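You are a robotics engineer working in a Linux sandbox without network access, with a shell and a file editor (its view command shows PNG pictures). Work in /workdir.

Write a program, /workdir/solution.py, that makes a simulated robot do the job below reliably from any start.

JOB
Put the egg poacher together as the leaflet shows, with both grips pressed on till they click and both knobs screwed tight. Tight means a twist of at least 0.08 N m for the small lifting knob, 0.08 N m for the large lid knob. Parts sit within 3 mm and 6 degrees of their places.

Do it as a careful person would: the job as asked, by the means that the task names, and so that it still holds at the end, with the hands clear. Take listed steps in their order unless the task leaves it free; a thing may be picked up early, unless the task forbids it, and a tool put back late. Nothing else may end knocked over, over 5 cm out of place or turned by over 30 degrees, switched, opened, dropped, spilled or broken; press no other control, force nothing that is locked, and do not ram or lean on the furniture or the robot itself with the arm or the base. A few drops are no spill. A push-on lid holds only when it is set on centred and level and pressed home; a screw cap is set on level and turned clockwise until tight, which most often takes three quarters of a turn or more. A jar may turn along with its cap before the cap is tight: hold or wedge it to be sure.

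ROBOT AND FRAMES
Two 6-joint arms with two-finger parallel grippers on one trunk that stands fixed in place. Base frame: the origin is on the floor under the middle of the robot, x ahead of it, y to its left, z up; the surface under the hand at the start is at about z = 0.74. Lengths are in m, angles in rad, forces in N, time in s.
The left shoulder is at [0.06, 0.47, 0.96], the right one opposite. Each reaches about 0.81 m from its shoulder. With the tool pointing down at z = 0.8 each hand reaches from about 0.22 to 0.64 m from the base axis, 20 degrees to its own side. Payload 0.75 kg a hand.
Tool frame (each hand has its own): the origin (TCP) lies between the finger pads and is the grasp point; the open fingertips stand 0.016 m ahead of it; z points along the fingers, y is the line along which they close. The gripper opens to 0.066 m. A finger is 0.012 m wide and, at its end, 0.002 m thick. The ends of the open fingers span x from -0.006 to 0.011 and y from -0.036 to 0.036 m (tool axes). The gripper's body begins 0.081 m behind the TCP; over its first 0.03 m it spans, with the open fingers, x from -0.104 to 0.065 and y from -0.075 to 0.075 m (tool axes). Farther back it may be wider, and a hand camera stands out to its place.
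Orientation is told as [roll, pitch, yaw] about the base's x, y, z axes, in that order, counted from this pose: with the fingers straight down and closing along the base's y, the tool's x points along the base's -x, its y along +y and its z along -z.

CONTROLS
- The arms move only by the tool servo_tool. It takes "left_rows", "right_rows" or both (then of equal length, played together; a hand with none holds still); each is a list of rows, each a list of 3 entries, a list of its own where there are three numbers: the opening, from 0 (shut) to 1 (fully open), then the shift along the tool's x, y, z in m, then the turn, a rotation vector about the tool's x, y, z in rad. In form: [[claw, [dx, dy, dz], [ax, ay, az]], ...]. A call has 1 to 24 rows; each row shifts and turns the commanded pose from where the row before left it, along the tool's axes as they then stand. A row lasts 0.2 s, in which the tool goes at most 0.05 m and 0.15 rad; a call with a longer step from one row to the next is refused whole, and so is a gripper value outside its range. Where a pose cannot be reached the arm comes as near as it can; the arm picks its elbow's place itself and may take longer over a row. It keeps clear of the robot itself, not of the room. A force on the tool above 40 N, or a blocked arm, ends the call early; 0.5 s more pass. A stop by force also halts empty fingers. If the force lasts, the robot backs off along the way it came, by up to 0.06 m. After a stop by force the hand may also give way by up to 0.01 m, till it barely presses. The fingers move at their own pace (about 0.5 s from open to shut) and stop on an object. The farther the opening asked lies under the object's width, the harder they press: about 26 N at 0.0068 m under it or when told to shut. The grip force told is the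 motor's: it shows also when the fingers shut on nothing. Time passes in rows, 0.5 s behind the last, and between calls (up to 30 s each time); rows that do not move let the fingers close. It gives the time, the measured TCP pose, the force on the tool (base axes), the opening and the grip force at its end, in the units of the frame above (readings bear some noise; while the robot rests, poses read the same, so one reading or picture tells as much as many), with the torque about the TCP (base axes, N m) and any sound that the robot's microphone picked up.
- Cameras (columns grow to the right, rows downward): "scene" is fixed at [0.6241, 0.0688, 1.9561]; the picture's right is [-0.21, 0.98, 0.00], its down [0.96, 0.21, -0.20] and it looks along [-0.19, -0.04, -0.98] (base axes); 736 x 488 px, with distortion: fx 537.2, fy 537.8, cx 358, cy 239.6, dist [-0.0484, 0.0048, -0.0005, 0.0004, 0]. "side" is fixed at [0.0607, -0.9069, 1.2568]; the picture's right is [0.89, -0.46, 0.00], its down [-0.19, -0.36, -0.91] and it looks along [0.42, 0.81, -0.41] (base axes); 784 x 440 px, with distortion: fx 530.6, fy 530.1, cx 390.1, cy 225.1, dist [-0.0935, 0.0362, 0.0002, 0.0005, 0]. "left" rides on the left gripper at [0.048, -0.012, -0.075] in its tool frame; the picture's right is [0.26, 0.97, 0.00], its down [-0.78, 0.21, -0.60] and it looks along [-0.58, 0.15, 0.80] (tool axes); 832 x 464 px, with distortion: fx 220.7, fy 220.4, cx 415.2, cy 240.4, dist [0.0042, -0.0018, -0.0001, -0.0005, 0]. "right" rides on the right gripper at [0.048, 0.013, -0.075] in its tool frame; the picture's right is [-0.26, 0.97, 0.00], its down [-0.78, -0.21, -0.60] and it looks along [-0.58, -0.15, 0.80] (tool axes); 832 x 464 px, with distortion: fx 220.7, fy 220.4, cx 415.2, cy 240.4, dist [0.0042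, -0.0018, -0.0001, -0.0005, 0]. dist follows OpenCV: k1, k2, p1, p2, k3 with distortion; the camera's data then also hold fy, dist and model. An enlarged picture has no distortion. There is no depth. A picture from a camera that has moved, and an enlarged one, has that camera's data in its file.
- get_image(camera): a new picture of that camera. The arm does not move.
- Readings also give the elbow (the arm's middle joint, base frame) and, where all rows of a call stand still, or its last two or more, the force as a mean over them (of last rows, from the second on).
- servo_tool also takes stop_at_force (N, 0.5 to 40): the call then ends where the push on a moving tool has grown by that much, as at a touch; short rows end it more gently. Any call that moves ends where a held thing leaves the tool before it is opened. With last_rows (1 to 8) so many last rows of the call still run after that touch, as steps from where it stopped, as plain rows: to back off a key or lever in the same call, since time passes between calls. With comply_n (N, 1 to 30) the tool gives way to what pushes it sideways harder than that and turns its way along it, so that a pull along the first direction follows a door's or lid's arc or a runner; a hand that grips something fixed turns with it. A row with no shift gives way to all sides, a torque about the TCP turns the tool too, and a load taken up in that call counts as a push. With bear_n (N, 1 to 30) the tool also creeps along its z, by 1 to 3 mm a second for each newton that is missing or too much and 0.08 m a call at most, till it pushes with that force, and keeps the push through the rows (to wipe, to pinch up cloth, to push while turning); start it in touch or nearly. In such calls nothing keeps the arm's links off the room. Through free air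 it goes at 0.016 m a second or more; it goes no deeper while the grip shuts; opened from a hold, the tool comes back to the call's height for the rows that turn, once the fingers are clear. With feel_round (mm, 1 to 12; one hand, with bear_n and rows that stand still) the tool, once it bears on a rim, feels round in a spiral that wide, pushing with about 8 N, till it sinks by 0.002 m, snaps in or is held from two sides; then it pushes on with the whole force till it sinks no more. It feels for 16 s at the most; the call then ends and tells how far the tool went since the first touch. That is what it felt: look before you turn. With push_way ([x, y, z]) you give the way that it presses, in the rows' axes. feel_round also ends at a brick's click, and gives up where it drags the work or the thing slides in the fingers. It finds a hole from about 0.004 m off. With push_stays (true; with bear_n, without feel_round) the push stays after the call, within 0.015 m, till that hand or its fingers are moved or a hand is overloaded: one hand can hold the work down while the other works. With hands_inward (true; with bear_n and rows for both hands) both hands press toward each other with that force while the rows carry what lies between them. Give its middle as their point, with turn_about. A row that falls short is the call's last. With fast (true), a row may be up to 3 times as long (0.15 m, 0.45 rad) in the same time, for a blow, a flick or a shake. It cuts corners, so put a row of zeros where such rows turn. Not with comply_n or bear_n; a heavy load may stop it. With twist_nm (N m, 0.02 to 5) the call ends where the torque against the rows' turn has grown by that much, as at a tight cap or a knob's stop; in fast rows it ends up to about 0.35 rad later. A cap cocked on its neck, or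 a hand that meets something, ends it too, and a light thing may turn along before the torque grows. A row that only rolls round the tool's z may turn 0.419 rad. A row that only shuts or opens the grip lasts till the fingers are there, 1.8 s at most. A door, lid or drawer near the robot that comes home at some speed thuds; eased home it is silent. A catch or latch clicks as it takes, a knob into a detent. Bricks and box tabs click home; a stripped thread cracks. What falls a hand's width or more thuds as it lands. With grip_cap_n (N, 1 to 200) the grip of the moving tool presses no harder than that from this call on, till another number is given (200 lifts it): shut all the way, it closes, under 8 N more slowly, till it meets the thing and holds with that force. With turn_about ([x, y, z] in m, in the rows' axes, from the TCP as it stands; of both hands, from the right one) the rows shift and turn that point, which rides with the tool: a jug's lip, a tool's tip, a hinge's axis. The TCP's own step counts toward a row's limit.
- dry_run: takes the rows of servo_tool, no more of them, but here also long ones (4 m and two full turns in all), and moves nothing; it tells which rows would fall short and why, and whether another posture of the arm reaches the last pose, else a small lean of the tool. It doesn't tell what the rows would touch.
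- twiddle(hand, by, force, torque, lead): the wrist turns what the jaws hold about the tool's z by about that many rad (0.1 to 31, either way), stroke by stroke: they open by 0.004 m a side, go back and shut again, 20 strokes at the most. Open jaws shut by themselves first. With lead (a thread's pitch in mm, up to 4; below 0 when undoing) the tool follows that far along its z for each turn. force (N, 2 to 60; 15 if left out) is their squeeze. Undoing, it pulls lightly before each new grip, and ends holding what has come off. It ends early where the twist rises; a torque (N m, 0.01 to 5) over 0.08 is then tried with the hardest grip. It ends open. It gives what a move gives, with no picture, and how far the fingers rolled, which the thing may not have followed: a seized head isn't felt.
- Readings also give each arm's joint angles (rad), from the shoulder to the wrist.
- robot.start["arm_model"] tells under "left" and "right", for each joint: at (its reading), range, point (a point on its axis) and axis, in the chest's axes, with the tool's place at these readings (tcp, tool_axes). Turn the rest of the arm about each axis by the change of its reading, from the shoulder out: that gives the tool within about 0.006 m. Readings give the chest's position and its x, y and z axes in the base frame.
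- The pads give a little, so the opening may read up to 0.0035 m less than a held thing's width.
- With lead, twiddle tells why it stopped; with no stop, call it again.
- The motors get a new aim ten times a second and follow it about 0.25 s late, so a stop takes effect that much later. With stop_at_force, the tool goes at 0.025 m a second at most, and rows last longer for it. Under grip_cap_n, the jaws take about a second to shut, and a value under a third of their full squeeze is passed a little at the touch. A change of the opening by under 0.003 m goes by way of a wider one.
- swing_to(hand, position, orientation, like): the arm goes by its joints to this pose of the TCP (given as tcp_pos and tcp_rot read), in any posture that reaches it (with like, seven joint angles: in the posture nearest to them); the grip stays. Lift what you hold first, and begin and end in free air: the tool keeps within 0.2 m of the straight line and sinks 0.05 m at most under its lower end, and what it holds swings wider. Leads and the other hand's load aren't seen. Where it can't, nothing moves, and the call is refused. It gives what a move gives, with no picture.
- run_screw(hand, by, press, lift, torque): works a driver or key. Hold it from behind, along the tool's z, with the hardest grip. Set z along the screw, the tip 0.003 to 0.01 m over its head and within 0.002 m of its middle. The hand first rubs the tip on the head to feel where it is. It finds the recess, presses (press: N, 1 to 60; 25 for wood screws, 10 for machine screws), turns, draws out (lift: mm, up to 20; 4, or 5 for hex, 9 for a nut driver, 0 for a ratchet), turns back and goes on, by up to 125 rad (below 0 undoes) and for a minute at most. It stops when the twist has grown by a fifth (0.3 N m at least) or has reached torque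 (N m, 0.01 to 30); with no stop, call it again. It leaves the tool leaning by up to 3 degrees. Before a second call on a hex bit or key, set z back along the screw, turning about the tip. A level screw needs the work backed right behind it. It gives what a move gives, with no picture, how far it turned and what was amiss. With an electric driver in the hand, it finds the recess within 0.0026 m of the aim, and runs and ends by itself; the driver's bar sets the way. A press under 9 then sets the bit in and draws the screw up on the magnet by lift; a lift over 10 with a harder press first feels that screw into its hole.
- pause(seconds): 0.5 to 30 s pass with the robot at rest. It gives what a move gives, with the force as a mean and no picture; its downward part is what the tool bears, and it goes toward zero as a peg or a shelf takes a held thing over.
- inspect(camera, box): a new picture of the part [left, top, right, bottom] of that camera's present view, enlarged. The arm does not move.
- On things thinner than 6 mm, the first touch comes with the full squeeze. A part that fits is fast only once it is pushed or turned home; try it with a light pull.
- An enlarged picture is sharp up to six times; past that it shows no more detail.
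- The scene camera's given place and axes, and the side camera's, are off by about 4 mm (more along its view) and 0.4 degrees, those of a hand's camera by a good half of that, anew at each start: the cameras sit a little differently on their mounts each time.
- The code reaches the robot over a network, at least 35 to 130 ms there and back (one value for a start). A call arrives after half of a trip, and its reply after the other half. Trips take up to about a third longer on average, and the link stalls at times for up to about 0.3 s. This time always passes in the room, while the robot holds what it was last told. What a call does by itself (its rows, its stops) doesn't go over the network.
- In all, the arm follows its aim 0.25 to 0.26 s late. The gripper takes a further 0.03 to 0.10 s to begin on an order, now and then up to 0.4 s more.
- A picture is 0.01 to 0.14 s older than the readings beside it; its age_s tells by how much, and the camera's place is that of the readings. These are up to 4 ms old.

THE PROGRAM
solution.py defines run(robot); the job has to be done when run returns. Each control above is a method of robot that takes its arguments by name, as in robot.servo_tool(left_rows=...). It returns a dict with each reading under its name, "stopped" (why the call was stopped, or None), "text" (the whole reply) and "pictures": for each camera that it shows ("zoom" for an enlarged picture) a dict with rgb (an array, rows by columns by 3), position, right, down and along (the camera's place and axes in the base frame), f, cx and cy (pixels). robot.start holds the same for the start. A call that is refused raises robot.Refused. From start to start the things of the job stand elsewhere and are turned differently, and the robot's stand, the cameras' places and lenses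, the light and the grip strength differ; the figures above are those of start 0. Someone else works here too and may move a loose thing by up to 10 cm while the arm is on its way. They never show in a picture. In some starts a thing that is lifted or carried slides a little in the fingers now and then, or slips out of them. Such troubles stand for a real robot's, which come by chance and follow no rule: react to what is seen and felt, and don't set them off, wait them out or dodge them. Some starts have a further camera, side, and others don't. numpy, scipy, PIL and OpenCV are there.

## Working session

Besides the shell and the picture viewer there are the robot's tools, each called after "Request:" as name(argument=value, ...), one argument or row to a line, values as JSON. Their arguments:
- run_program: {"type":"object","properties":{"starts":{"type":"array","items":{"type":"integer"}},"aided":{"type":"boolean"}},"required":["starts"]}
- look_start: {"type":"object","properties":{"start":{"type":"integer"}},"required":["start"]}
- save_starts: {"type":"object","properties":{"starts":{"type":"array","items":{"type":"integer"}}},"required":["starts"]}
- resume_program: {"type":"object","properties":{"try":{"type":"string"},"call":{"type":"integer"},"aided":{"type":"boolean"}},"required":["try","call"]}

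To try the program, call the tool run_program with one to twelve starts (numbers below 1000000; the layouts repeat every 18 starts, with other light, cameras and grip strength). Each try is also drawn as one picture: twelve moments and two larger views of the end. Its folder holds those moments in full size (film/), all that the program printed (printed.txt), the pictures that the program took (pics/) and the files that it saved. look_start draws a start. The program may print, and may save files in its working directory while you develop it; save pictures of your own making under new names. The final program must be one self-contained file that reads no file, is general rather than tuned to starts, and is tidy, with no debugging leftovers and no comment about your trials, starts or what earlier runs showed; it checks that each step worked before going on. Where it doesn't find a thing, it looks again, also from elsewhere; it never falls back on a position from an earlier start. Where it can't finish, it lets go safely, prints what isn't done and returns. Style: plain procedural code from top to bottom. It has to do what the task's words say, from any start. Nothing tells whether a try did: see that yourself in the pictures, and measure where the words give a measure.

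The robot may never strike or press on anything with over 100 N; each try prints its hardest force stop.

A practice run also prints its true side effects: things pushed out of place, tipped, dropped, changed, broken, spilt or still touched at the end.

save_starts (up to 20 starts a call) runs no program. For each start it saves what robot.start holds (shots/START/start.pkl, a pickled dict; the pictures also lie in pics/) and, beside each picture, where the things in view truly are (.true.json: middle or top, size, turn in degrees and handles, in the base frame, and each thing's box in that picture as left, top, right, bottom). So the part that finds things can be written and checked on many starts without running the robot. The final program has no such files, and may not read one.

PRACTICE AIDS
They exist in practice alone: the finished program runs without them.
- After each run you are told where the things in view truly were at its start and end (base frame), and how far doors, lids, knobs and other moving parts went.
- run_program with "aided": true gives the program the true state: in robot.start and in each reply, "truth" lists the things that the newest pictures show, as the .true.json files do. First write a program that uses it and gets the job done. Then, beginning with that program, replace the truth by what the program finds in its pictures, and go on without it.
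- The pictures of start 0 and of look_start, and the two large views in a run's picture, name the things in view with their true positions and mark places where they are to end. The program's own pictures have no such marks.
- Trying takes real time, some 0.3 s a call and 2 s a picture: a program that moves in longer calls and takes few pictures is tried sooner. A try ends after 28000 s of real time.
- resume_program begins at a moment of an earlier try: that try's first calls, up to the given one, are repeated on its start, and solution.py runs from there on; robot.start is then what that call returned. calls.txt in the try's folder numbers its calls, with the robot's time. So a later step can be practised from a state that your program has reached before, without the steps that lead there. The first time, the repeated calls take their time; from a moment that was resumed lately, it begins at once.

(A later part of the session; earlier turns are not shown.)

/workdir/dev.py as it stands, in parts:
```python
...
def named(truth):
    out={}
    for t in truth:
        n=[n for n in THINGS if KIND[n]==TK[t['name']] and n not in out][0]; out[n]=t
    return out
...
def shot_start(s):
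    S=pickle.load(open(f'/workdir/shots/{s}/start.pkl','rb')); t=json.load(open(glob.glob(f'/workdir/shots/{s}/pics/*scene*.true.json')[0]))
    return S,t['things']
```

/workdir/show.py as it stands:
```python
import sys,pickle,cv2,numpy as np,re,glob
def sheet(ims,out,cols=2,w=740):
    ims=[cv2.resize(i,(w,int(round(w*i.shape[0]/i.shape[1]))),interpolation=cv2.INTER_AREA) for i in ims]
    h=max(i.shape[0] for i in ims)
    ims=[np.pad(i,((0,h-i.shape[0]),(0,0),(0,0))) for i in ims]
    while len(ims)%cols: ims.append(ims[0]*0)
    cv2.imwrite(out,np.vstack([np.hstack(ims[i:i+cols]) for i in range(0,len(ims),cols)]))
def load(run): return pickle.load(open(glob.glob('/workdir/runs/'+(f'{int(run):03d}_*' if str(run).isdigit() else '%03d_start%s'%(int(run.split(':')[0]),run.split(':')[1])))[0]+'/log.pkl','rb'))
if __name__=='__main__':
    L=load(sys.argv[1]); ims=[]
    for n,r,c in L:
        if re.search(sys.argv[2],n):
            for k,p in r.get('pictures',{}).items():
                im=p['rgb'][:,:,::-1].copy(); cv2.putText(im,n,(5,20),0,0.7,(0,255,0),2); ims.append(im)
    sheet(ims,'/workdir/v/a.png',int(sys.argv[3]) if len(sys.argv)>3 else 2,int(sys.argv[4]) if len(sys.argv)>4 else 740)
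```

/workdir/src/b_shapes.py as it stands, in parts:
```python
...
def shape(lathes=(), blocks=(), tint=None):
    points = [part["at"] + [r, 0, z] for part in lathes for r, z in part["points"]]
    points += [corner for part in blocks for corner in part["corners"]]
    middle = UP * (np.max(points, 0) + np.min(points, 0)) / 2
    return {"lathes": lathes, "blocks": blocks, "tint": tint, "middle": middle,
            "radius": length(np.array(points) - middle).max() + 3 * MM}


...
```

```bash
cd /workdir && cat src/f_motion.py src/g_plan.py src/h_hands.py
```

```text
# ---------------------------------------------------------------- moving

STIFFNESS = np.array([43.0, 265.0, 227.0, 40.0, 37.0, 10.4])
FULL_REACH = 0.59
ROW_SHIFT, ROW_TURN = 0.049, 0.148

drive = {}


def start_drive(robot):
    """Keeps for each hand its aim and opening, which way its joints last turned and how they hang off their aim."""
    drive["robot"] = robot
    for hand in HANDS:
        drive[hand] = {"aim": read_pose(robot.start, hand), "opening": FULL_OPENING, "way": np.zeros(6),
                       "hang": np.zeros(6), "touching": False}


def tool_pose(place, yaw=0.0, lean=(0.0, 0.0)):
    return frame(place, turn([*lean, 0]) @ turn_z(yaw) @ TOOL_DOWN)


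def tool_numbers(hand, pose):
    """Place, yaw and lean of a tool pose; the yaw is counted so that the wrist never passes its stop."""
    axis = np.cross(UP, -pose[:3, 2])
    lean = unit(axis) * np.arctan2(length(axis), -pose[2, 2])
    joints = solve_arm(hand, pose)
    near = joints[0] - joints[5] - joints[3] * np.cos(joints[4])
    return np.r_[pose[:3, 3], near + wrapped(heading(turn(-lean) @ pose[:3, :3] @ TOOL_DOWN) - near), lean[:2]]


def straight_path(hand, start, end, step):
    a, b = tool_numbers(hand, start), tool_numbers(hand, end)
    count = int(max(length((b - a)[:3]) / step, length((b - a)[3:]) / 0.13)) + 1
    return [tool_pose(c[:3], c[3], c[4:]) for c in np.linspace(a, b, count + 1)[1:]]


def within_reach(hand, pose):
    wrist = wrist_offset(hand, pose)
    excess = length(wrist[:2]) - np.sqrt(FULL_REACH ** 2 - wrist[2] ** 2)
    return shifted(pose, -max(excess, 0) * unit(wrist * [1, 1, 0]))


def play(hand, aims, opening=None, **options):
    """Sets the opening, if one is given, and then sends the hand's aim through these poses."""
    state, still = drive[hand], [[0.0] * 3, [0.0] * 3]
    rows = [] if opening is None else [still]
    state["opening"] = state["opening"] if opening is None else min(opening, FULL_OPENING)
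    for aim in aims:
        change = gap(state["aim"], aim)
        count = int(max(length(change[:3]) / ROW_SHIFT, length(change[3:]) / ROW_TURN)) + 1
        for _ in range(count):
            rows.append((change.reshape(2, 3) / count @ state["aim"][:3, :3]).tolist())
            state["aim"] = nudged(state["aim"], change / count)
    rows = [[float(state["opening"] / FULL_OPENING), *row] for row in rows + [still]]
    for first in range(0, len(rows), 24):
        reply = drive["robot"].servo_tool(**options, **{hand + "_rows": rows[first:first + 24]})
        take_reading(reply)
        if reply["stopped"]:
            state.update(aim=read_pose(reply, hand), way=np.zeros(6), touching=True)
            break
    return reply


def joint_lags(hand, joints):
    """How far each joint trails its aim under the arm's weight, and how much farther by friction while it turns."""
    load = abs(joint_loads(hand, joints)[1])
    return np.array([0, -1.7, 0.9, 0, -0.5, 0]) * load * DEG, np.array([0.2, 0.1 + 0.72 * load, 0.28, 0.06, 0.04, 0.1]) * DEG


def follow(hand, track, push=None, **options):
    """Leads the joints along a track, aiming past it by what weight, friction and a downward push (N) take up."""
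    state, joints, aims = drive[hand], belief["joints"][hand], []
    if not state["touching"]:
        sag, friction = joint_lags(hand, joints)
        state["hang"] = wrapped(solve_arm(hand, state["aim"]) - joints) - sag - friction * state["way"]
    for before, after in zip([joints] + track, track):
        state["way"] = np.clip(state["way"] + (after - before) / (0.04 * DEG), -1, 1)
        sag, friction = joint_lags(hand, after)
        give = arm_jacobian(hand, after)[2] * (push or 0) / STIFFNESS
        aims.append(arm_chain(hand, after + state["hang"] + sag + friction * state["way"] - give)[2])
    state["touching"] = push is not None
    return play(hand, aims, **options)


def joint_change(hand, goal, point):
    """How to turn the joints to reach the goal, best at this point of the world.

    The three big joints stick, so the wrist does the work wherever they would have to turn back only a little.
    """
    joints = belief["joints"][hand]
    change = joints_for(hand, goal) - joints
    stuck = (change * drive[hand]["way"] <= 0) & (np.abs(change) < [0.2 * DEG, 0.12 * DEG, 0.8 * DEG, 0, 0, 0])
    slope = np.diag([1, 1, 0.7, 0.04, 0.04, 0.04]) @ lever(point - goal[:3, 3]) @ arm_jacobian(hand, joints + change)
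    change[~stuck] += np.linalg.lstsq(np.r_[slope[:, ~stuck], 0.02 * np.eye(6)[:, ~stuck]],
                                      np.r_[slope[:, stuck] @ change[stuck], np.zeros(6)], rcond=None)[0]
    return change * ~stuck


def go(hand, goal, step=0.03, point=None, **options):
    joints = belief["joints"][hand]
    end = joints + joint_change(hand, goal, goal[:3, 3] if point is None else point)
    path = straight_path(hand, arm_chain(hand, joints)[2], arm_chain(hand, end)[2], step)
    return follow(hand, [solve_arm(hand, pose) for pose in path], **options)


def settle(hand, goal, tolerance, point=None):
    """Goes to the goal and corrects until the point, which rides with the hand, is within the tolerance."""
    point = goal[:3, 3] if point is None else point
    for _ in range(6):
        miss, change = carry(pose_of(hand) @ inverse(goal), point) - point, gap(pose_of(hand), goal)
        if length(miss * [1, 1, 0.7]) < tolerance and length(change[3:]) < 1.5 * DEG or push_felt(hand) > 12:
            break
        go(hand, goal if length(miss) > 4 * MM else nudged(pose_of(hand), 0.7 * change), 0.012, point)


def travel(hand, goal, height, **options):
    """Rises till the tool is at this height, crosses over and comes down to the goal."""
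    tops = [within_reach(hand, shifted(pose, max(height - pose[2, 3], 0) * UP)) for pose in (pose_of(hand), goal)]
    return follow(hand, [joints_for(hand, pose) for start, end in zip([pose_of(hand)] + tops, tops + [goal])
                         if length(gap(start, end)) > 0.1 * MM for pose in straight_path(hand, start, end, 0.035)],
                  **options)


def grip_width(hand):
    return belief["reading"][hand + "_grip_width"]


def push_felt(hand):
    return belief["reading"][hand + "_force"][2]


def look(camera, box=None):
    if box is None:
        return make_shot(camera, drive["robot"].get_image(camera=camera)["pictures"][camera])
    return make_shot(camera, drive["robot"].inspect(camera=camera, box=[int(b) for b in box])["pictures"]["zoom"])


# ---------------------------------------------------------------- choosing a hand and a hold

FINGERTIP = np.array([3.4, 0, 15.5]) * MM
HAND_BODY = [box((52, 0, -80), (20, 44, 22), tracked=False), box((-55, 0, -112), (100, 48, 56), tracked=False),
             box((0, 0, -155), (70, 110, 150), tracked=False)]
LID_DOME = lathe([(115, 21), (90, 33), (60, 42), (30, 47), (10, 48)])

# Where the fingers hold each kind of part (mm): how far out along its x, how high their ends are, how wide it is.
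HOLDS = {"grip": (0, 6, 26), "cup": (31, 34, 3.7), "plate": (0, 5, 19.6), "lid": (0, 50.5, 21.6),
         "small knob": (0, 12, 26), "large knob": (0, 12.5, 40)}


def surface_points(lathes, blocks, spacing=5 * MM):
    points = []
    for part in lathes:
        for radius, height in part["points"]:
            angles = np.linspace(0, 2 * np.pi, int(2 * np.pi * radius / spacing) + 2)
            points.append(part["at"] + np.c_[radius * np.cos(angles), radius * np.sin(angles), height + 0 * angles])
    for part in blocks:
        corners = part["corners"] + 0.8 * part["rounding"] * BLOCK_SIGNS
        points += [np.linspace(corners[a], corners[b], int(length(corners[a] - corners[b]) / spacing) + 2)
                   for a, b, _, _ in BLOCK_EDGES]
    return np.concatenate(points)


SURFACES = {kind: surface_points([*form["lathes"]] + [LID_DOME] * (kind == "lid"), form["blocks"])
            for kind, form in SHAPES.items()}


def sheet_points(corner, first, second):
    steps = [np.linspace(0, side, int(length(np.array(side)) / 0.018) + 2) for side in (first, second)]
    return (corner + steps[0][:, None] + steps[1]).reshape(-1, 3)


def obstacles(*skipped):
    """Points on the parts, the robot's stand, the leaflet behind the board and what may stand beside the table."""
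    x, y, _ = place_of("board")
    room = [sheet_points([0.18, -0.6, 0.835], [-0.1, 0, 0], [0, 1.2, 0]),
            sheet_points([x + 0.19, y - 0.3, TABLE_Z], [0.1, 0, 0.25], [0, 0.6, 0])]
    room += [sheet_points([0.1, y + side * 0.6, TABLE_Z], [0.65, 0, 0], [0, 0, 0.3]) for side in (-1, 1)]
    return np.concatenate(room + [carry(pose_of(name), SURFACES[KIND[name]]) for name in known() if name not in skipped])


def floor_under(points):
    spots = np.abs(carry(inverse(pose_of("board")), points))
    return np.where(np.all(spots[..., :2] < SURFACES["board"].max(0)[:2], -1), BOARD_Z, TABLE_Z)


def clearance(pose, width, points):
    """How far the fingers, and how far the rest of a hand at this pose, stay from the points and the floor."""
    points = carry(inverse(pose), points[length(points - carry(pose, [0, 0, -0.1])) < 0.17])
    blocks, rooms = fingers(width)["blocks"] + HAND_BODY, {True: [], False: []}
    corners = carry(pose, [part["corners"] for part in blocks])
    for part, height in zip(blocks, np.min(corners[..., 2] - floor_under(corners), 1)):
        rooms[part["tracked"]].append(
            (points @ part["normals"].T - part["offsets"]).max(1).min(initial=height))
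    return min(rooms[True]), min(rooms[False])


def strain(hand, pose):
    """How awkward a pose is for the arm: 0 is easy, and 1 is as far as it should go."""
    joints, wrist = joints_for(hand, pose), wrist_offset(hand, pose)
    stop = np.minimum(joints - JOINT_LOW, JOINT_HIGH - joints).min()
    return max(0, (length(wrist) - 0.53) / 0.055, 1.3 - stop / (30 * DEG), 1.6 - joints[4] / (20 * DEG),
               (0.22 - length(wrist[:2])) / 0.1, abs(joints[3]) / (40 * DEG) - 1.5)


def pose_cost(hand, pose, width, points, hover):
    """How bad it is to come down to this pose from the hover height; below 1 is good, above 10 is unusable."""
    if length(wrist_offset(hand, pose)) > FULL_REACH:
        return np.inf
    worst = max(strain(hand, pose), strain(hand, shifted(pose, hover * UP)) - 0.15)
    if worst > 1.15:
        return np.inf
    tips, body = clearance(pose, width, points)
    tight = max(0, 1.3 - tips / (3 * MM), 1.3 - body / (14 * MM))
    return worst ** 2 + tight ** 2 + 60 * max(worst - 1, tight - 1, 0)


def hold_pose(kind, yaw, pitch):
    """The tool's pose in the frame of a part that it holds; with a positive pitch it leans to its camera's side."""
    out, height, _ = np.array(HOLDS[kind]) * MM
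    axes = turn_z(yaw) @ TOOL_DOWN @ turn([0, -pitch, 0])
    return frame([out, 0, height + 5 * MM * abs(np.sin(pitch))] - axes @ FINGERTIP, axes)


def hold_choices(kind):
    yaws = (-90, 90) if kind in ("grip", "cup") else range(0, 360, 15)
    return [(hold_pose(kind, yaw * DEG, pitch * DEG), (pitch / 60) ** 2) for yaw in yaws for pitch in range(-30, 60, 5)]


def hold_costs(name, poses, hover):
    """The cost of each hold of the part (last axis) by each hand, with the part at each of these poses."""
    points, width, costs = obstacles(name), HOLDS[KIND[name]][2] * MM + 8 * MM, {}

    def cost(hand, pose):
        key = (hand, *np.round(pose[:3].ravel(), 3))
        if key not in costs:
            costs[key] = pose_cost(hand, pose, width, points, hover)
        return costs[key]

    choices = hold_choices(KIND[name])
    return np.array([[[cost(hand, pose @ hold) + extra / 2 for hold, extra in choices] for hand in HANDS]
                     for pose in poses])


def plan_move(name, ends):
    """The best way to bring a part to one of several poses, given their hold costs.

    Returns its cost, the hand, the hold and that pose's index.
    """
    costs = ends + hold_costs(name, [pose_of(name)], 0.04)
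    index, hand, hold = np.unravel_index(np.argmin(costs), costs.shape)
    return costs.min(), HANDS[hand], hold_choices(KIND[name])[hold][0], index


def plan_strokes(name):
    """The longest stroke that turns a mounted knob: the hand, its pitch, and its yaw at the start and at the end."""
    points, width, centre, plans = obstacles(name), HOLDS[name][2] * MM + 14 * MM, frame(place_of(name)), []
    for hand, pitch in itertools.product(HANDS, np.radians(range(15, 60, 5))):
        toward = place_of(name) - SHOULDER[hand]
        yaws = np.arctan2(toward[1], toward[0]) + np.radians(range(75, -76, -5))
        free = [pose_cost(hand, centre @ hold_pose(name, yaw, pitch), width, points, 0) < 1.1 for yaw in yaws]
        for good, group in itertools.groupby(zip(free, yaws), lambda pair: pair[0]):
            span = [yaw for _, yaw in group]
            plans += [(span[0] - span[-1] - 0.9 * pitch, hand, pitch, span[0], span[-1])] * int(good and len(span) > 6)
    if not plans:
        raise RuntimeError(f"no hand can turn the {name}")
    return max(plans)[1:]


# ---------------------------------------------------------------- taking parts and putting them down

TRAVEL_Z = 0.91
LOOSE = np.array([2 * MM, 2 * MM, 0.2 * MM, 0.1 * DEG, 0.1 * DEG, 2 * DEG])
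IN_HAND = np.repeat([1.2 * MM, 2.5 * DEG], 3)


def park(hand):
    goal = tool_pose([0.2, 0.3 * SIDE[hand], 1.02], -0.9 * SIDE[hand])
    if length(place_of(hand) - goal[:3, 3]) > 0.03:
        travel(hand, goal, 0.95)


def glance(hand):
    """Takes a picture with a hand's camera and fits all that is near."""
    near = [name for name in known(THINGS[1:]) if length(place_of(name) - place_of(hand)) < 0.3]
    return observe(look(hand), near + [hand])


def hand_over(name, holder, spread):
    """From now on the part rides with this hand or part, or with none."""
    pose, slope = locate(name)
    if holder:
        base, base_slope = locate(holder)
        slope = np.kron(np.eye(2), base[:3, :3].T) @ (slope - lever(pose[:3, 3] - base[:3, 3]) @ base_slope)
        pose = inverse(base) @ pose
    mapping = np.eye(COUNT)
    mapping[SLOT[name]] = slope
    belief["cov"] = mapping @ belief["cov"] @ mapping.T
    belief["value"][name], belief["holder"][name] = pose, holder
    doubt(name, spread)


def width_of(name):
    return HOLDS[KIND[name]][2] * MM


def opening_at(name, pose):
    """An opening that frees the part and keeps the fingers off its neighbours."""
    points = obstacles(name)
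    roomy = [spare for spare in (16 * MM, 11 * MM) if clearance(pose, width_of(name) + spare, points)[0] > 1.9 * MM]
    return width_of(name) + max(roomy, default=7 * MM)


def holds(hand, name):
    return -3 * MM < grip_width(hand) - width_of(name) < 3 * MM


def take(hand, name, hold):
    """Picks the part up and lifts it a little. Returns whether it is in the hand."""
    park(OTHER[hand])
    travel(hand, within_reach(hand, shifted(pose_of(name) @ hold, 0.06 * UP)), TRAVEL_Z,
           opening=opening_at(name, pose_of(name) @ hold))
    doubt(name, LOOSE)
    glance(hand)
    go(hand, pose_of(name) @ shifted(hold, 0.024 * UP), 0.015)
    glance(hand)
    settle(hand, pose_of(name) @ shifted(hold, 0.02 * UP), 3.5 * MM)
    settle(hand, pose_of(name) @ hold, 1.3 * MM)
    hand_over(name, hand, IN_HAND)
    play(hand, [], opening=0)
    go(hand, shifted(pose_of(hand), 0.02 * UP), 0.01)
    glance(hand)
    return holds(hand, name)


def tool_for(name, goal):
    """Where the tool has to be for the part that it holds to be at the goal."""
    return goal @ inverse(belief["value"][name])


def let_go(hand, name, base):
    """Opens the fingers, draws them up and looks at the part."""
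    opening = opening_at(name, pose_of(hand))
    hand_over(name, base, IN_HAND)
    play(hand, [], opening=opening)
    go(hand, within_reach(hand, shifted(pose_of(hand), 0.045 * UP)), 0.012)
    return glance(hand)
```

```bash
cd /workdir && cat src/j_job.py; cat e7.py; cat dev.py; cat d.sh pics.py
```

```text
# ---------------------------------------------------------------- the job

# For each kind of part: what it sits on, how far out and how high (mm), in which directions and turned by how much
# (degrees), and how high above its seat it begins to enter (mm).
SEATS = {"grip": ("pan", 149.7, 50.5, (0, 180), (0, 180), 13),
         "plate": ("pan", 0, 47.5, range(0, 360, 60), (0,), 17),
         "small knob": ("plate", 0, 15.2, range(0, 360, 15), (0,), 10),
         "cup": ("plate", 76, -24.4, range(30, 360, 60), (0,), 27),
         "lid": ("pan", 0, 56, range(0, 360, 15), (0,), 16),
         "large knob": ("lid", 0, 60.8, range(0, 360, 15), (0,), 10)}
THREAD_LENGTH = 6 * MM
THREAD_PITCH = 1 * MM
TIGHT_TWIST = 0.16


def free_seats(name):
    """The part's base, and the poses in its frame where the part may sit."""
    base, out, height, ways, spins, _ = SEATS[KIND[name]]
    seats = [frame(axes=turn_z(way * DEG)) @ frame([out * MM, 0, height * MM], turn_z(spin * DEG))
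             for way in ways for spin in spins]
    taken = [place_of(other) for other in known() if other != name and KIND[other] == KIND[name]]
    return base, [seat for seat in seats
                  if all(length(carry(pose_of(base), seat[:3, 3]) - place) > 0.02 for place in taken)]


def seat_miss(name):
    """How the part is shifted and turned from its nearest seat."""
    base, seats = free_seats(name)
    miss = min((gap(pose_of(base) @ seat, pose_of(name)) for seat in seats),
               key=lambda miss: length(miss[:3]) + 0.01 * length(miss[3:]))
    return miss * [1, 1, 1, 1, 1, len(seats) < 24]


def jostled(base):
    """Allows for the base, and what it stands on, having been pushed a little."""
    while base:
        doubt(base, LOOSE)
        base = belief["holder"][base]


def seat_costs(name, seats):
    base, *_, entry = SEATS[KIND[name]]
    return hold_costs(name, [level(pose_of(base)) @ seat for seat in seats], entry * MM + 0.015)


def set_on(name, heights, pushes):
    """Takes the part to a seat, lowers it through these heights (mm) and pushes it on ever harder until it snaps in."""
    base, seats = free_seats(name)
    cost, hand, hold, index = plan_move(name, seat_costs(name, seats))
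    dbg("PLAN", name, hand, "cost %.1f pitch %.0f" % (cost, np.arctan2(-hold[2, 0], -hold[2, 2]) / DEG))

    def above(height):
        return shifted(level(pose_of(base)) @ seats[index], height * MM * UP)

    if not take(hand, name, hold):
        raise RuntimeError("lost " + name)
    dbg("inhand", gap(inverse(hold), belief["value"][name]) / UN, grip_width(hand))
    entry = SEATS[KIND[name]][-1]
    travel(hand, within_reach(hand, tool_for(name, above(entry + 22))), 0.86 + hold[2, 3])
    doubt(name, IN_HAND)
    glance(hand)
    go(hand, tool_for(name, above(entry + 7)), 0.012)
    glance(hand)
    for height in heights[:-1]:
        settle(hand, tool_for(name, above(height)), 1.2 * MM, above(height)[:3, 3])
        rep("z%d" % height, hand, name, above(0))
    snapped = False
    for push in pushes:
        reply = go(hand, tool_for(name, above(heights[-1])), 0.003, above(heights[-1])[:3, 3], push=push)
        rep("push%d" % push, hand, name, above(0))
        snapped = "snap" in reply["text"]
        if snapped:
            break
    jostled(base)
    let_go(hand, name, base)
    dbg("MISS", name, seat_miss(name) / UN)
    return snapped


def fit_grip(name):
    set_on(name, (16, 7, 0), (5, 9, 13, 17, 21))


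def fit_plate():
    set_on("plate", (20, 7, 0), (3,))


def stroke(name, plan, angle, shift, push, **options):
    """Grips a mounted knob, turns it clockwise while shifting it a little, and brings the open hand back."""
    hand, pitch, first, _ = plan

    def track(centre, start, end, shift):
        shares = np.linspace(0, 1, int(abs(end - start) / 0.135) + 3)[1:]
        return [joints_for(hand, frame(centre + share * shift) @ hold_pose(name, start + share * (end - start), pitch))
                for share in shares]

    centre = place_of(name)
    settle(hand, frame(centre) @ hold_pose(name, first, pitch), 2.5 * MM)
    before = pose_of(hand)
    reply = follow(hand, track(centre, first, first - angle, shift), push, opening=0, **options)
    turned = -gap(before, pose_of(hand))[5]
    centre[:2] = (pose_of(hand) @ inverse(hold_pose(name, 0, pitch)))[:2, 3]
    follow(hand, track(centre, first - turned, first, 0 * UP), opening=width_of(name) + 14 * MM)
    dbg("stroke %.0f of %.0f" % (turned / DEG, angle / DEG), reply[hand + "_force"], reply[hand + "_ft_torque"], reply[hand + "_grip_width"])
    return turned, reply


def reach_knob(name):
    """Brings the open hand that turns this knob best around it, and returns the plan for its strokes."""
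    plan = hand, pitch, first, _ = plan_strokes(name)
    dbg("STROKES", hand, np.array(plan[1:]) / DEG)
    park(OTHER[hand])
    travel(hand, within_reach(hand, frame(place_of(name) + 0.03 * UP) @ hold_pose(name, first, pitch)), TRAVEL_Z,
           opening=width_of(name) + 14 * MM)
    glance(hand)
    settle(hand, frame(place_of(name) + 0.018 * UP) @ hold_pose(name, first, pitch), 4 * MM)
    return plan


def leave_knob(hand):
    go(hand, within_reach(hand, shifted(pose_of(hand), 0.04 * UP)), 0.012)
    glance(hand)


def fit_knob(name):
    base = SEATS[name][0]
    set_on(name, (14, 6), (4,))
    believe(name, frame((SEATS[name][2] * MM + THREAD_LENGTH) * UP), [0.1 * MM, 0.1 * MM, MM, 0.1 * DEG, 0.1 * DEG, 0], base)
    plan = hand, _, first, last = reach_knob(name)
    anchor, stops = place_of("pan"), 0
    for _ in range(50):
        home = seat_miss(name)[2] < 0.8 * MM
        shift = np.clip((anchor - place_of(name)) * [1, 1, 0], -2.5 * MM, 2.5 * MM)
        turned, reply = stroke(name, plan, first - last, shift, 2 + 2 * home, **{"twist_nm": TIGHT_TWIST} if home else {})
        stops += bool(reply["stopped"])
        jostled(base)
        doubt(name, [0, 0, 0.4 * MM, 0, 0, 0])
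        doubt(base, [0, 0, 0, 0, 0, 15 * DEG * home])
        glance(hand)
        dbg("gap %.2f" % (seat_miss(name)[2] / MM), "base", seat_miss(base) / UN, "pan", (place_of("pan") - anchor) / MM)
        if stops == 2:
            break
    leave_knob(hand)


def turn_plate(angle):
    """Turns the plate clockwise by its knob, and leaves it in the middle of the pan."""
    goal = heading(belief["value"]["plate"]) - angle
    plan = hand, _, first, last = reach_knob("small knob")
    for _ in range(8):
        offset = (place_of("pan") - place_of("plate")) * [1, 1, 0]
        if angle < 1.5 * DEG and length(offset) < 1.2 * MM:
            break
        turned, _ = stroke("small knob", plan, np.clip(angle - 3 * DEG * (angle > 12 * DEG), 0, first - last), offset, 0)
        belief["value"]["plate"] = nudged(belief["value"]["plate"], np.r_[0, 0, 0, 0, 0, -turned])
        jostled("plate")
        glance(hand)
        angle = angle - turned + wrapped(heading(belief["value"]["plate"]) - goal - angle + turned)
        dbg("plate left %.1f" % (angle / DEG), seat_miss("plate") / UN)
    leave_knob(hand)


def align_plate():
    miss = seat_miss("plate")
    if abs(miss[5]) > 1.5 * DEG or length(miss[:2]) > 1.3 * MM:
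        turn_plate((miss[5] + 1.5 * DEG) % (60 * DEG) - 1.5 * DEG)


def fit_cups():
    loose = list(CUPS)
    align_plate()
    while loose:
        seats = free_seats(loose[0])[1]
        ends = seat_costs(loose[0], seats)
        cost, name = min((plan_move(name, ends)[0], name) for name in loose)
        if cost > 2.5:
            angles = np.radians(range(15, 360, 15))
            ends = np.concatenate([seat_costs(name, [frame(axes=turn_z(-angle)) @ seat for seat in seats]) + angle / 2
                                   for angle in angles])
            turn_plate(angles[plan_move(name, ends)[3] // len(seats)])
        set_on(name, (16, 6, 1), (0,))
        loose.remove(name)
        checkpoint(name.replace(" ", ""))
    align_plate()


def fit_lid():
    set_on("lid", (20, 10, 0), (4,))


def run(robot):
    restore(robot,'/workdir/runs/010_start0/ck_s14.pkl',337); leave_knob('left')
    fit_cups(); checkpoint('cups'); zoomat('side',place_of('plate'),0.12)
    fit_lid(); checkpoint('lid'); zoomat('side',place_of('plate'),0.12)
    fit_knob('large knob'); checkpoint('end')
    for h in HANDS: park(h)
    zoomat('side',place_of('plate'),0.12); zoomat('scene',place_of('plate'),0.15)
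import glob,os
os.environ['OMP_NUM_THREADS']='1'; os.environ['OPENBLAS_NUM_THREADS']='1'
for _f in sorted(glob.glob('/workdir/src/*.py')): exec(compile(open(_f).read(),_f,'exec'))
from show import sheet,load
import pickle,time,sys
np.set_printoptions(precision=2,suppress=True,linewidth=200)
TK={'poaching pan':'pan','cup plate':'plate','poaching cup':'cup','poacher lid':'lid','pan grip':'grip','small lifting knob':'small knob','large lid knob':'large knob','long beech board':'board'}
def named(truth):
    out={}
    for t in truth:
        n=[n for n in THINGS if KIND[n]==TK[t['name']] and n not in out][0]; out[n]=t
    return out
def overlay(shot,lines=None,k=2,gamma=0.7,label=''):
    lines=lines or shot.get('lines',{})
    im=cv2.resize(np.uint8(255*(shot['image'][:,:,::-1]/255).clip(0,1)**gamma),None,fx=k,fy=k,interpolation=cv2.INTER_CUBIC)
    for n,l in lines.items():
        for p,w in zip(l['pixels'],l.get('on edge',np.ones(len(l['pixels'])))):
            cv2.circle(im,tuple(np.int32(((p+0.5)*k-0.5)*16)),20,(0,255,0) if w>0.25 else (255,0,255),-1,cv2.LINE_AA,4)
    cv2.putText(im,label,(5,30),0,1,(0,255,255),2)
    return im
def records(path):
    f=open(glob.glob('/workdir/runs/'+path+'*')[0]+'/rec.pkl','rb'); out=[]
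    while True:
        try: out.append(pickle.load(f))
        except Exception: return out
def unpack(p): return dict(p,rgb=cv2.imdecode(p['rgb'],1))
UN=np.repeat([MM,DEG],3)
def truth_init(truth):
    for n,t in named(truth).items():
        R = turn_z(t['yaw']*DEG) @ turn([0, np.pi/2*(t['tilt'] == 90), 0]); loose = 0 < t['tilt'] < 80
        T = frame(np.array(t['centre']) - R @ UP*t['size'][2]/2, R)
        if t['tilt'] == 0: T[2, 3] = t['foot_top_z'][0]
        believe(n, T, [1*MM+loose*4*MM]*2+[(3 if loose else 0.3)*MM]+[(5 if loose else 0.1)*DEG]*2+[1*DEG])
import json
def shot_start(s):
    S=pickle.load(open(f'/workdir/shots/{s}/start.pkl','rb')); t=json.load(open(glob.glob(f'/workdir/shots/{s}/pics/*scene*.true.json')[0]))
    return S,t['things']
#!/bin/bash
# d.sh RUN : compact debug log
sed -E 's/ +/ /g; s/\[ /[/g; s/ \]/]/g; s/ camera//; s/(cup|grip) ([0-9])/\1\2/g' /workdir/runs/$1*/dbg.txt
import sys,glob,cv2,re
from show import sheet
fs=sorted(f for f in glob.glob('/workdir/runs/%s*/%s/*.*g'%(sys.argv[1],sys.argv[2])) if re.search(sys.argv[3],f.split('/')[-1]))
ims=[]
for f in fs:
    im=cv2.imread(f); cv2.putText(im,f.split('/')[-1][:-4],(5,22),0,0.8,(0,255,0),2); ims.append(im)
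print(len(fs)); sheet(ims,'/workdir/v/a.png',int(sys.argv[4]),int(sys.argv[5]))
```

View /workdir/start0/pics/000_scene.png

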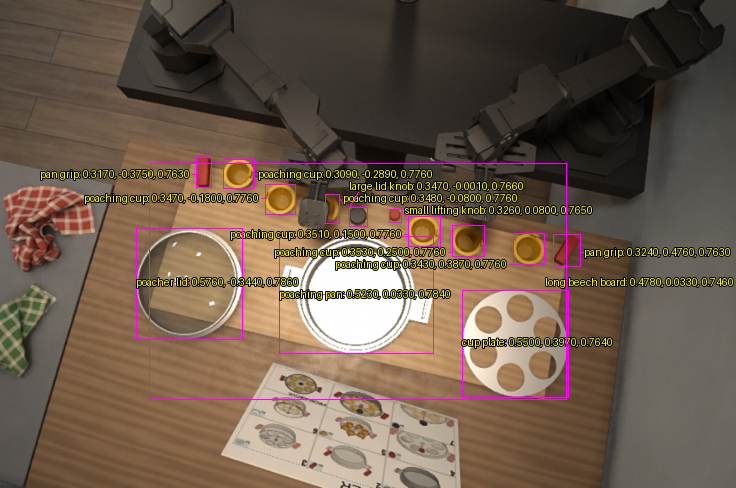

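```bash
cd /workdir && ls runs/011_start0 runs/011_start0/pics | grep -v -E "_(left|right)" | head -50; python3 pics.py 011 pics zoom 2 1400
```

```text
runs/011_start0:
calls.txt
ck_cup1.pkl
ck_cup2.pkl
ck_cup3.pkl
ck_cup4.pkl
ck_cup5.pkl
ck_cup6.pkl
ck_cups.pkl
ck_end.pkl
ck_lid.pkl
dbg.txt
film
film.png
ov
pics
printed.txt
rec.pkl
solution.py

runs/011_start0/pics:
641_side.json
641_side.png
642_zoom.json
642_zoom.png
664_zoom.json
664_zoom.png
727_zoom.json
727_zoom.png
728_scene.json
728_scene.png
729_zoom.json
729_zoom.png
4
```

View /workdir/v/a.png

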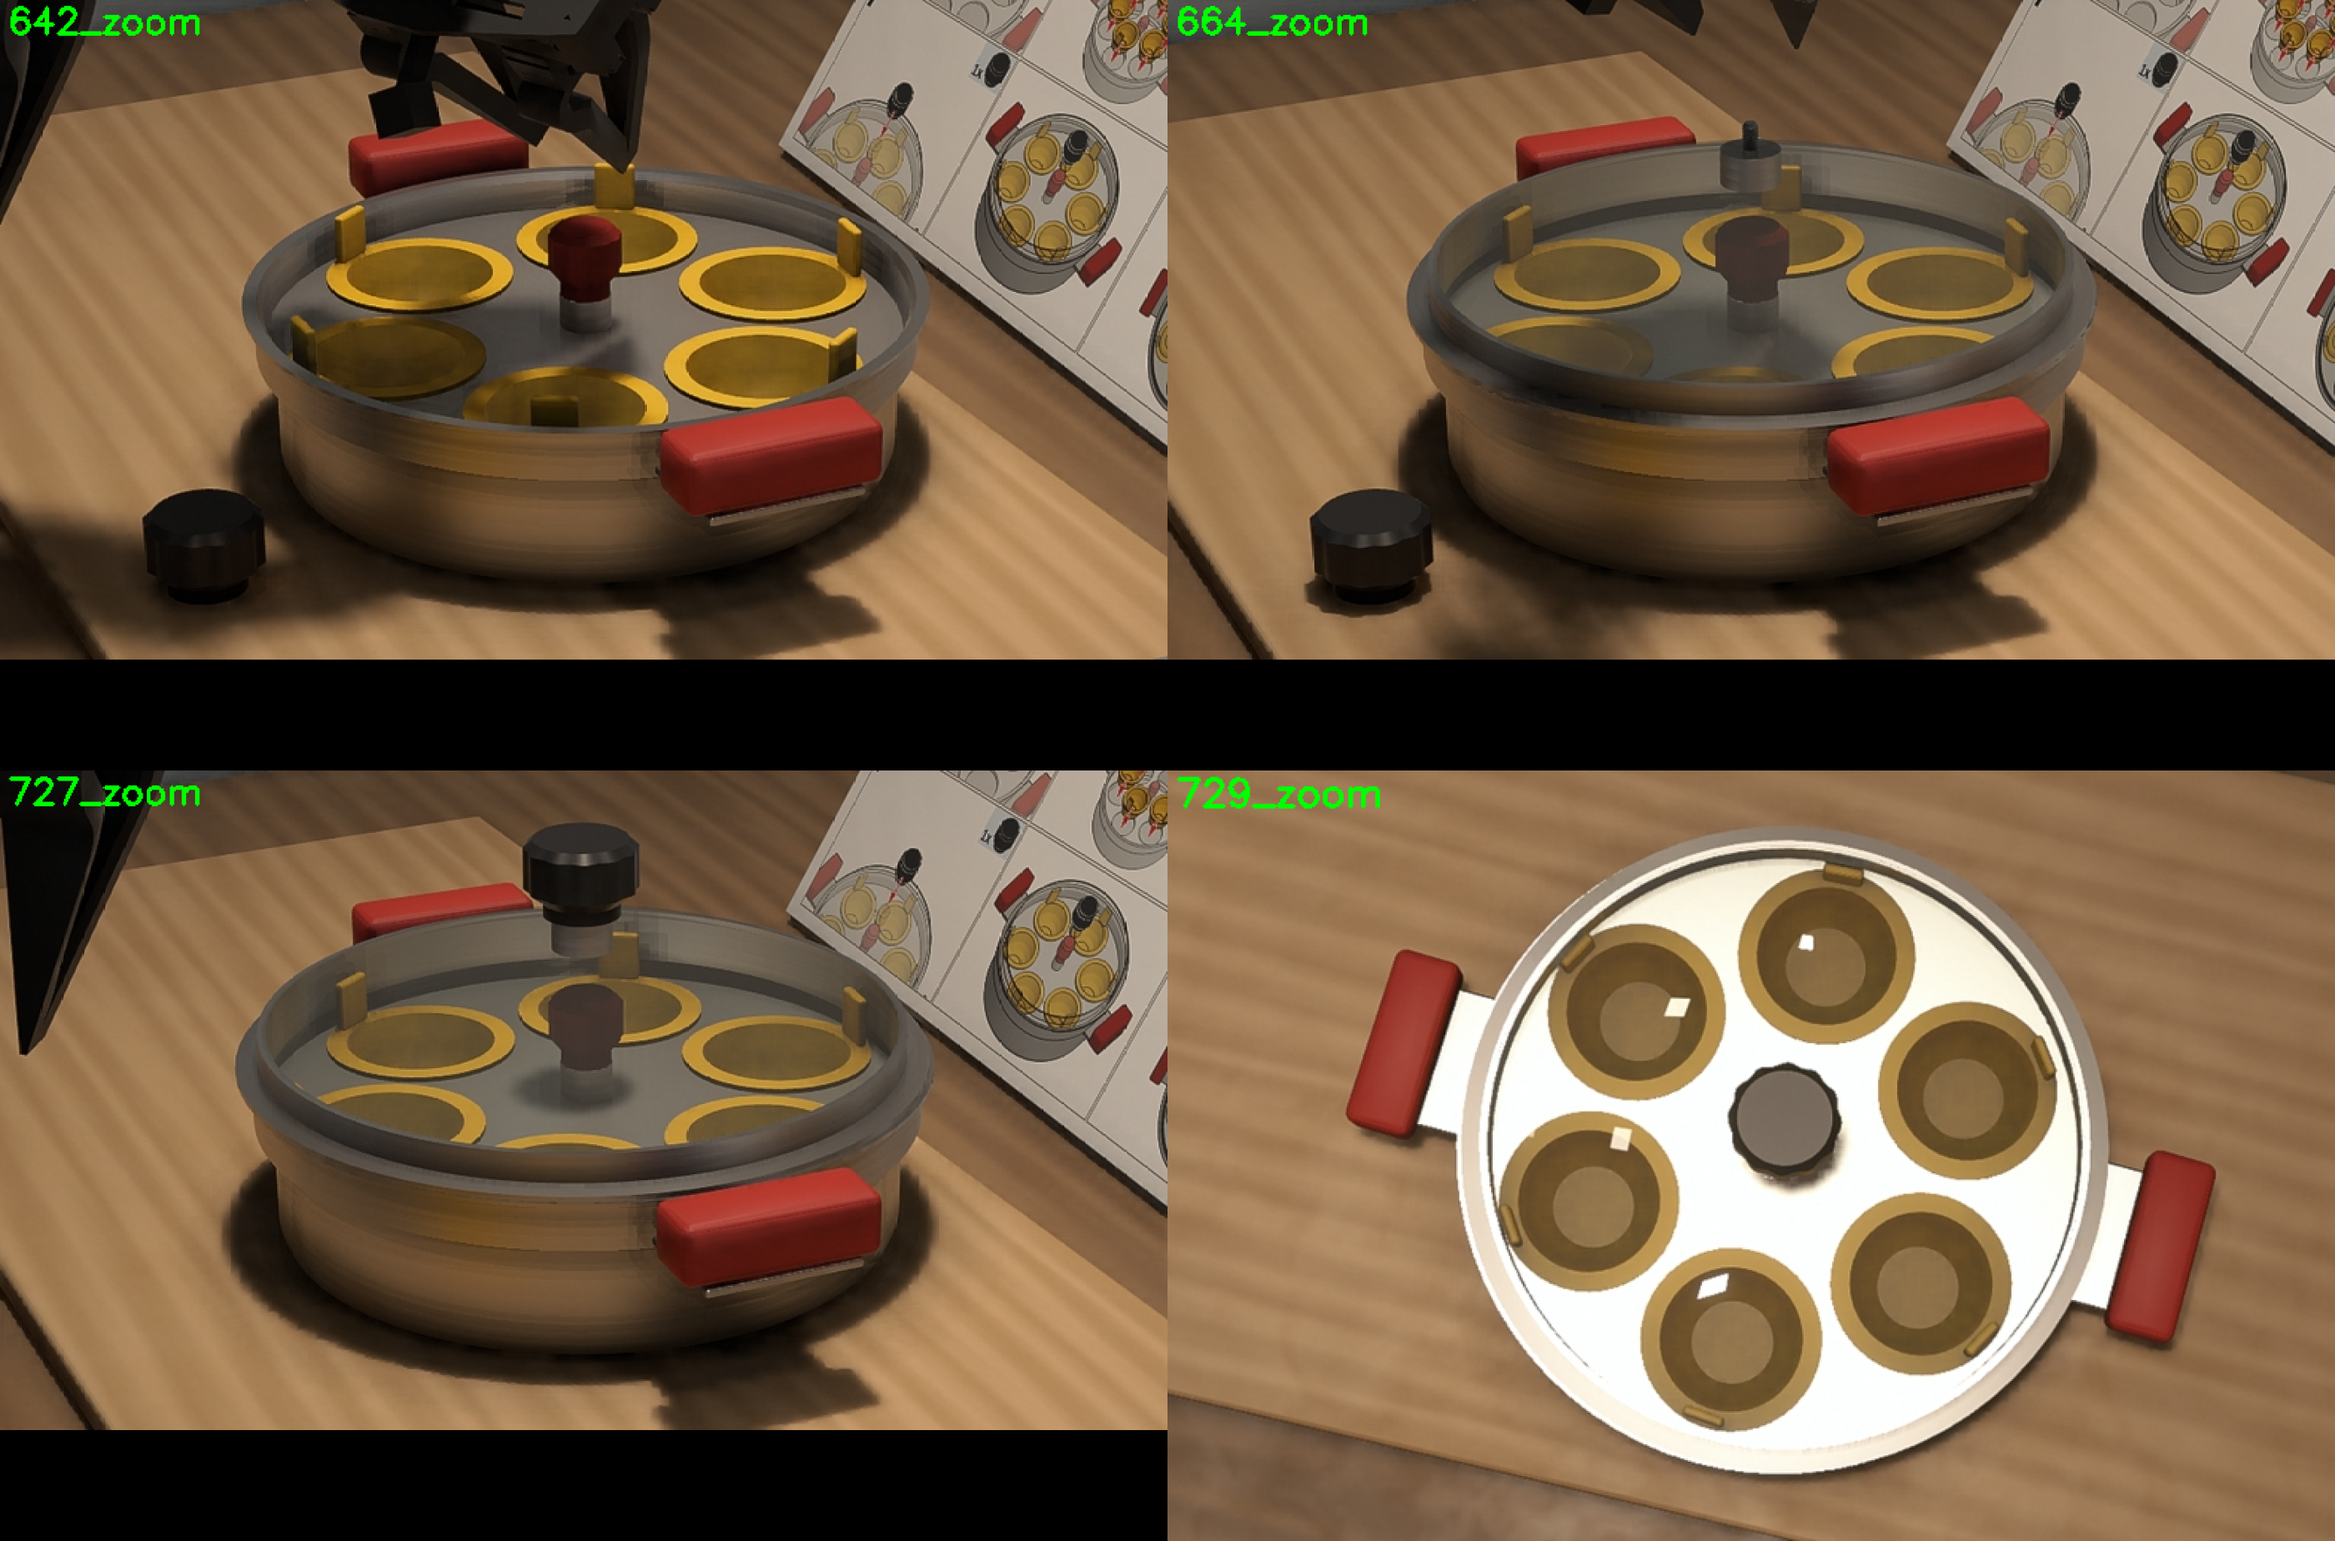

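```bash
cd /workdir && cat show.py | head -40; python3 - <<'E'
from dev import *
L=load('4:5')
print(type(L),len(L))
for e in L[:14]:
    print([ (type(x).__name__ if not isinstance(x,str) else x) for x in e] if isinstance(e,(list,tuple)) else {k:(v if isinstance(v,str) and len(v)<20 else type(v).__name__) for k,v in e.items()})
for s in range(18):
    S,t=shot_start(s); p=S['pictures']['scene']; n=named(t)
    print(s,np.array(p['position']),np.array(p['along']),int(p['f']),p['rgb'].shape[:2],'board',n['board']['centre'][:2],n['board']['yaw'],'pan',n['pan']['centre'][:2],n['pan']['yaw'],len(n))
E
```

```text
import sys,pickle,cv2,numpy as np,re,glob
def sheet(ims,out,cols=2,w=740):
    ims=[cv2.resize(i,(w,int(round(w*i.shape[0]/i.shape[1]))),interpolation=cv2.INTER_AREA) for i in ims]
    h=max(i.shape[0] for i in ims)
    ims=[np.pad(i,((0,h-i.shape[0]),(0,0),(0,0))) for i in ims]
    while len(ims)%cols: ims.append(ims[0]*0)
    cv2.imwrite(out,np.vstack([np.hstack(ims[i:i+cols]) for i in range(0,len(ims),cols)]))
def load(run): return pickle.load(open(glob.glob('/workdir/runs/'+(f'{int(run):03d}_*' if str(run).isdigit() else '%03d_start%s'%(int(run.split(':')[0]),run.split(':')[1])))[0]+'/log.pkl','rb'))
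if __name__=='__main__':
    L=load(sys.argv[1]); ims=[]
    for n,r,c in L:
        if re.search(sys.argv[2],n):
            for k,p in r.get('pictures',{}).items():
                im=p['rgb'][:,:,::-1].copy(); cv2.putText(im,n,(5,20),0,0.7,(0,255,0),2); ims.append(im)
    sheet(ims,'/workdir/v/a.png',int(sys.argv[3]) if len(sys.argv)>3 else 2,int(sys.argv[4]) if len(sys.argv)>4 else 740)
<class 'list'> 272
['start', 'dict', 'dict']
['', 'dict', 'dict']
['', 'dict', 'dict']
['', 'dict', 'dict']
['', 'dict', 'dict']
['parked', 'dict', 'dict']
['parkedside', 'dict', 'dict']
['poaching pan_0', 'dict', 'dict']
['cup plate_1', 'dict', 'dict']
['poaching cup_2', 'dict', 'dict']
['poaching cup_3', 'dict', 'dict']
['poaching cup_4', 'dict', 'dict']
['poaching cup_5', 'dict', 'dict']
['poaching cup_6', 'dict', 'dict']
0 [0.62 0.07 1.96] [-0.19 -0.04 -0.98] 537 (488, 736) board [0.478, 0.033] -91.0 pan [0.523, 0.033] -91.0 14
1 [-0.02  0.06  1.94] [ 0.35 -0.05 -0.93] 634 (488, 736) board [0.463, 0.006] -90.0 pan [0.508, 0.005] -90.0 14
2 [ 0.01 -0.12  1.96] [ 0.35  0.1  -0.93] 578 (488, 736) board [0.469, 0.002] -88.0 pan [0.554, 0.006] 82.0 14
3 [0.08 0.24 1.94] [ 0.31 -0.14 -0.94] 532 (488, 736) board [0.47, 0.025] -90.0 pan [0.528, 0.062] -93.0 14
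4 [0.5  0.03 1.97] [-0.11  0.05 -0.99] 434 (488, 736) board [0.428, 0.077] -90.0 pan [0.473, 0.077] -90.0 14
5 [ 0.3  -0.31  1.9 ] [ 0.15  0.31 -0.94] 422 (488, 736) board [0.52, 0.075] -90.0 pan [0.565, 0.075] -90.0 14
6 [0.01 0.07 1.87] [ 0.36  0.01 -0.93] 634 (488, 736) board [0.47, 0.025] -90.0 pan [0.515, 0.025] -90.0 14
7 [ 0.06 -0.19  1.92] [ 0.35  0.2  -0.91] 520 (488, 736) board [0.484, 0.024] -88.0 pan [0.529, 0.025] -88.0 14
8 [0.01 0.18 1.87] [ 0.35 -0.11 -0.93] 524 (488, 736) board [0.479, 0.062] -90.0 pan [0.524, 0.062] -90.0 14
9 [0.1  0.24 1.94] [ 0.27 -0.2  -0.94] 482 (488, 736) board [0.465, 0.02] -90.0 pan [0.51, 0.019] -90.0 14
10 [0.09 0.24 1.88] [ 0.3  -0.16 -0.94] 545 (488, 736) board [0.477, 0.023] -92.0 pan [0.522, 0.021] -92.0 14
11 [ 0.08 -0.15  1.91] [ 0.3   0.17 -0.94] 536 (488, 736) board [0.483, 0.005] -89.0 pan [0.528, 0.006] -89.0 14
12 [0.09 0.02 1.96] [ 0.27  0.05 -0.96] 545 (488, 736) board [0.467, 0.025] -89.0 pan [0.512, 0.025] -89.0 14
13 [ 0.11 -0.18  1.96] [ 0.26  0.14 -0.96] 550 (488, 736) board [0.478, 0.017] -88.0 pan [0.523, 0.018] -88.0 14
14 [0.03 0.24 2.2 ] [ 0.29 -0.14 -0.95] 634 (488, 736) board [0.52, 0.025] -90.0 pan [0.565, 0.025] -90.0 14
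15 [ 0.78 -0.02  1.95] [-0.31  0.03 -0.95] 545 (488, 736) board [0.52, 0.025] -90.0 pan [0.565, 0.025] -90.0 14
16 [0.16 0.3  1.91] [ 0.19 -0.25 -0.95] 464 (488, 736) board [0.466, 0.003] -91.0 pan [0.511, 0.002] -91.0 14
17 [0.08 0.16 1.92] [ 0.28 -0.08 -0.96] 570 (488, 736) board [0.47, 0.025] -90.0 pan [0.515, 0.025] -90.0 14
```

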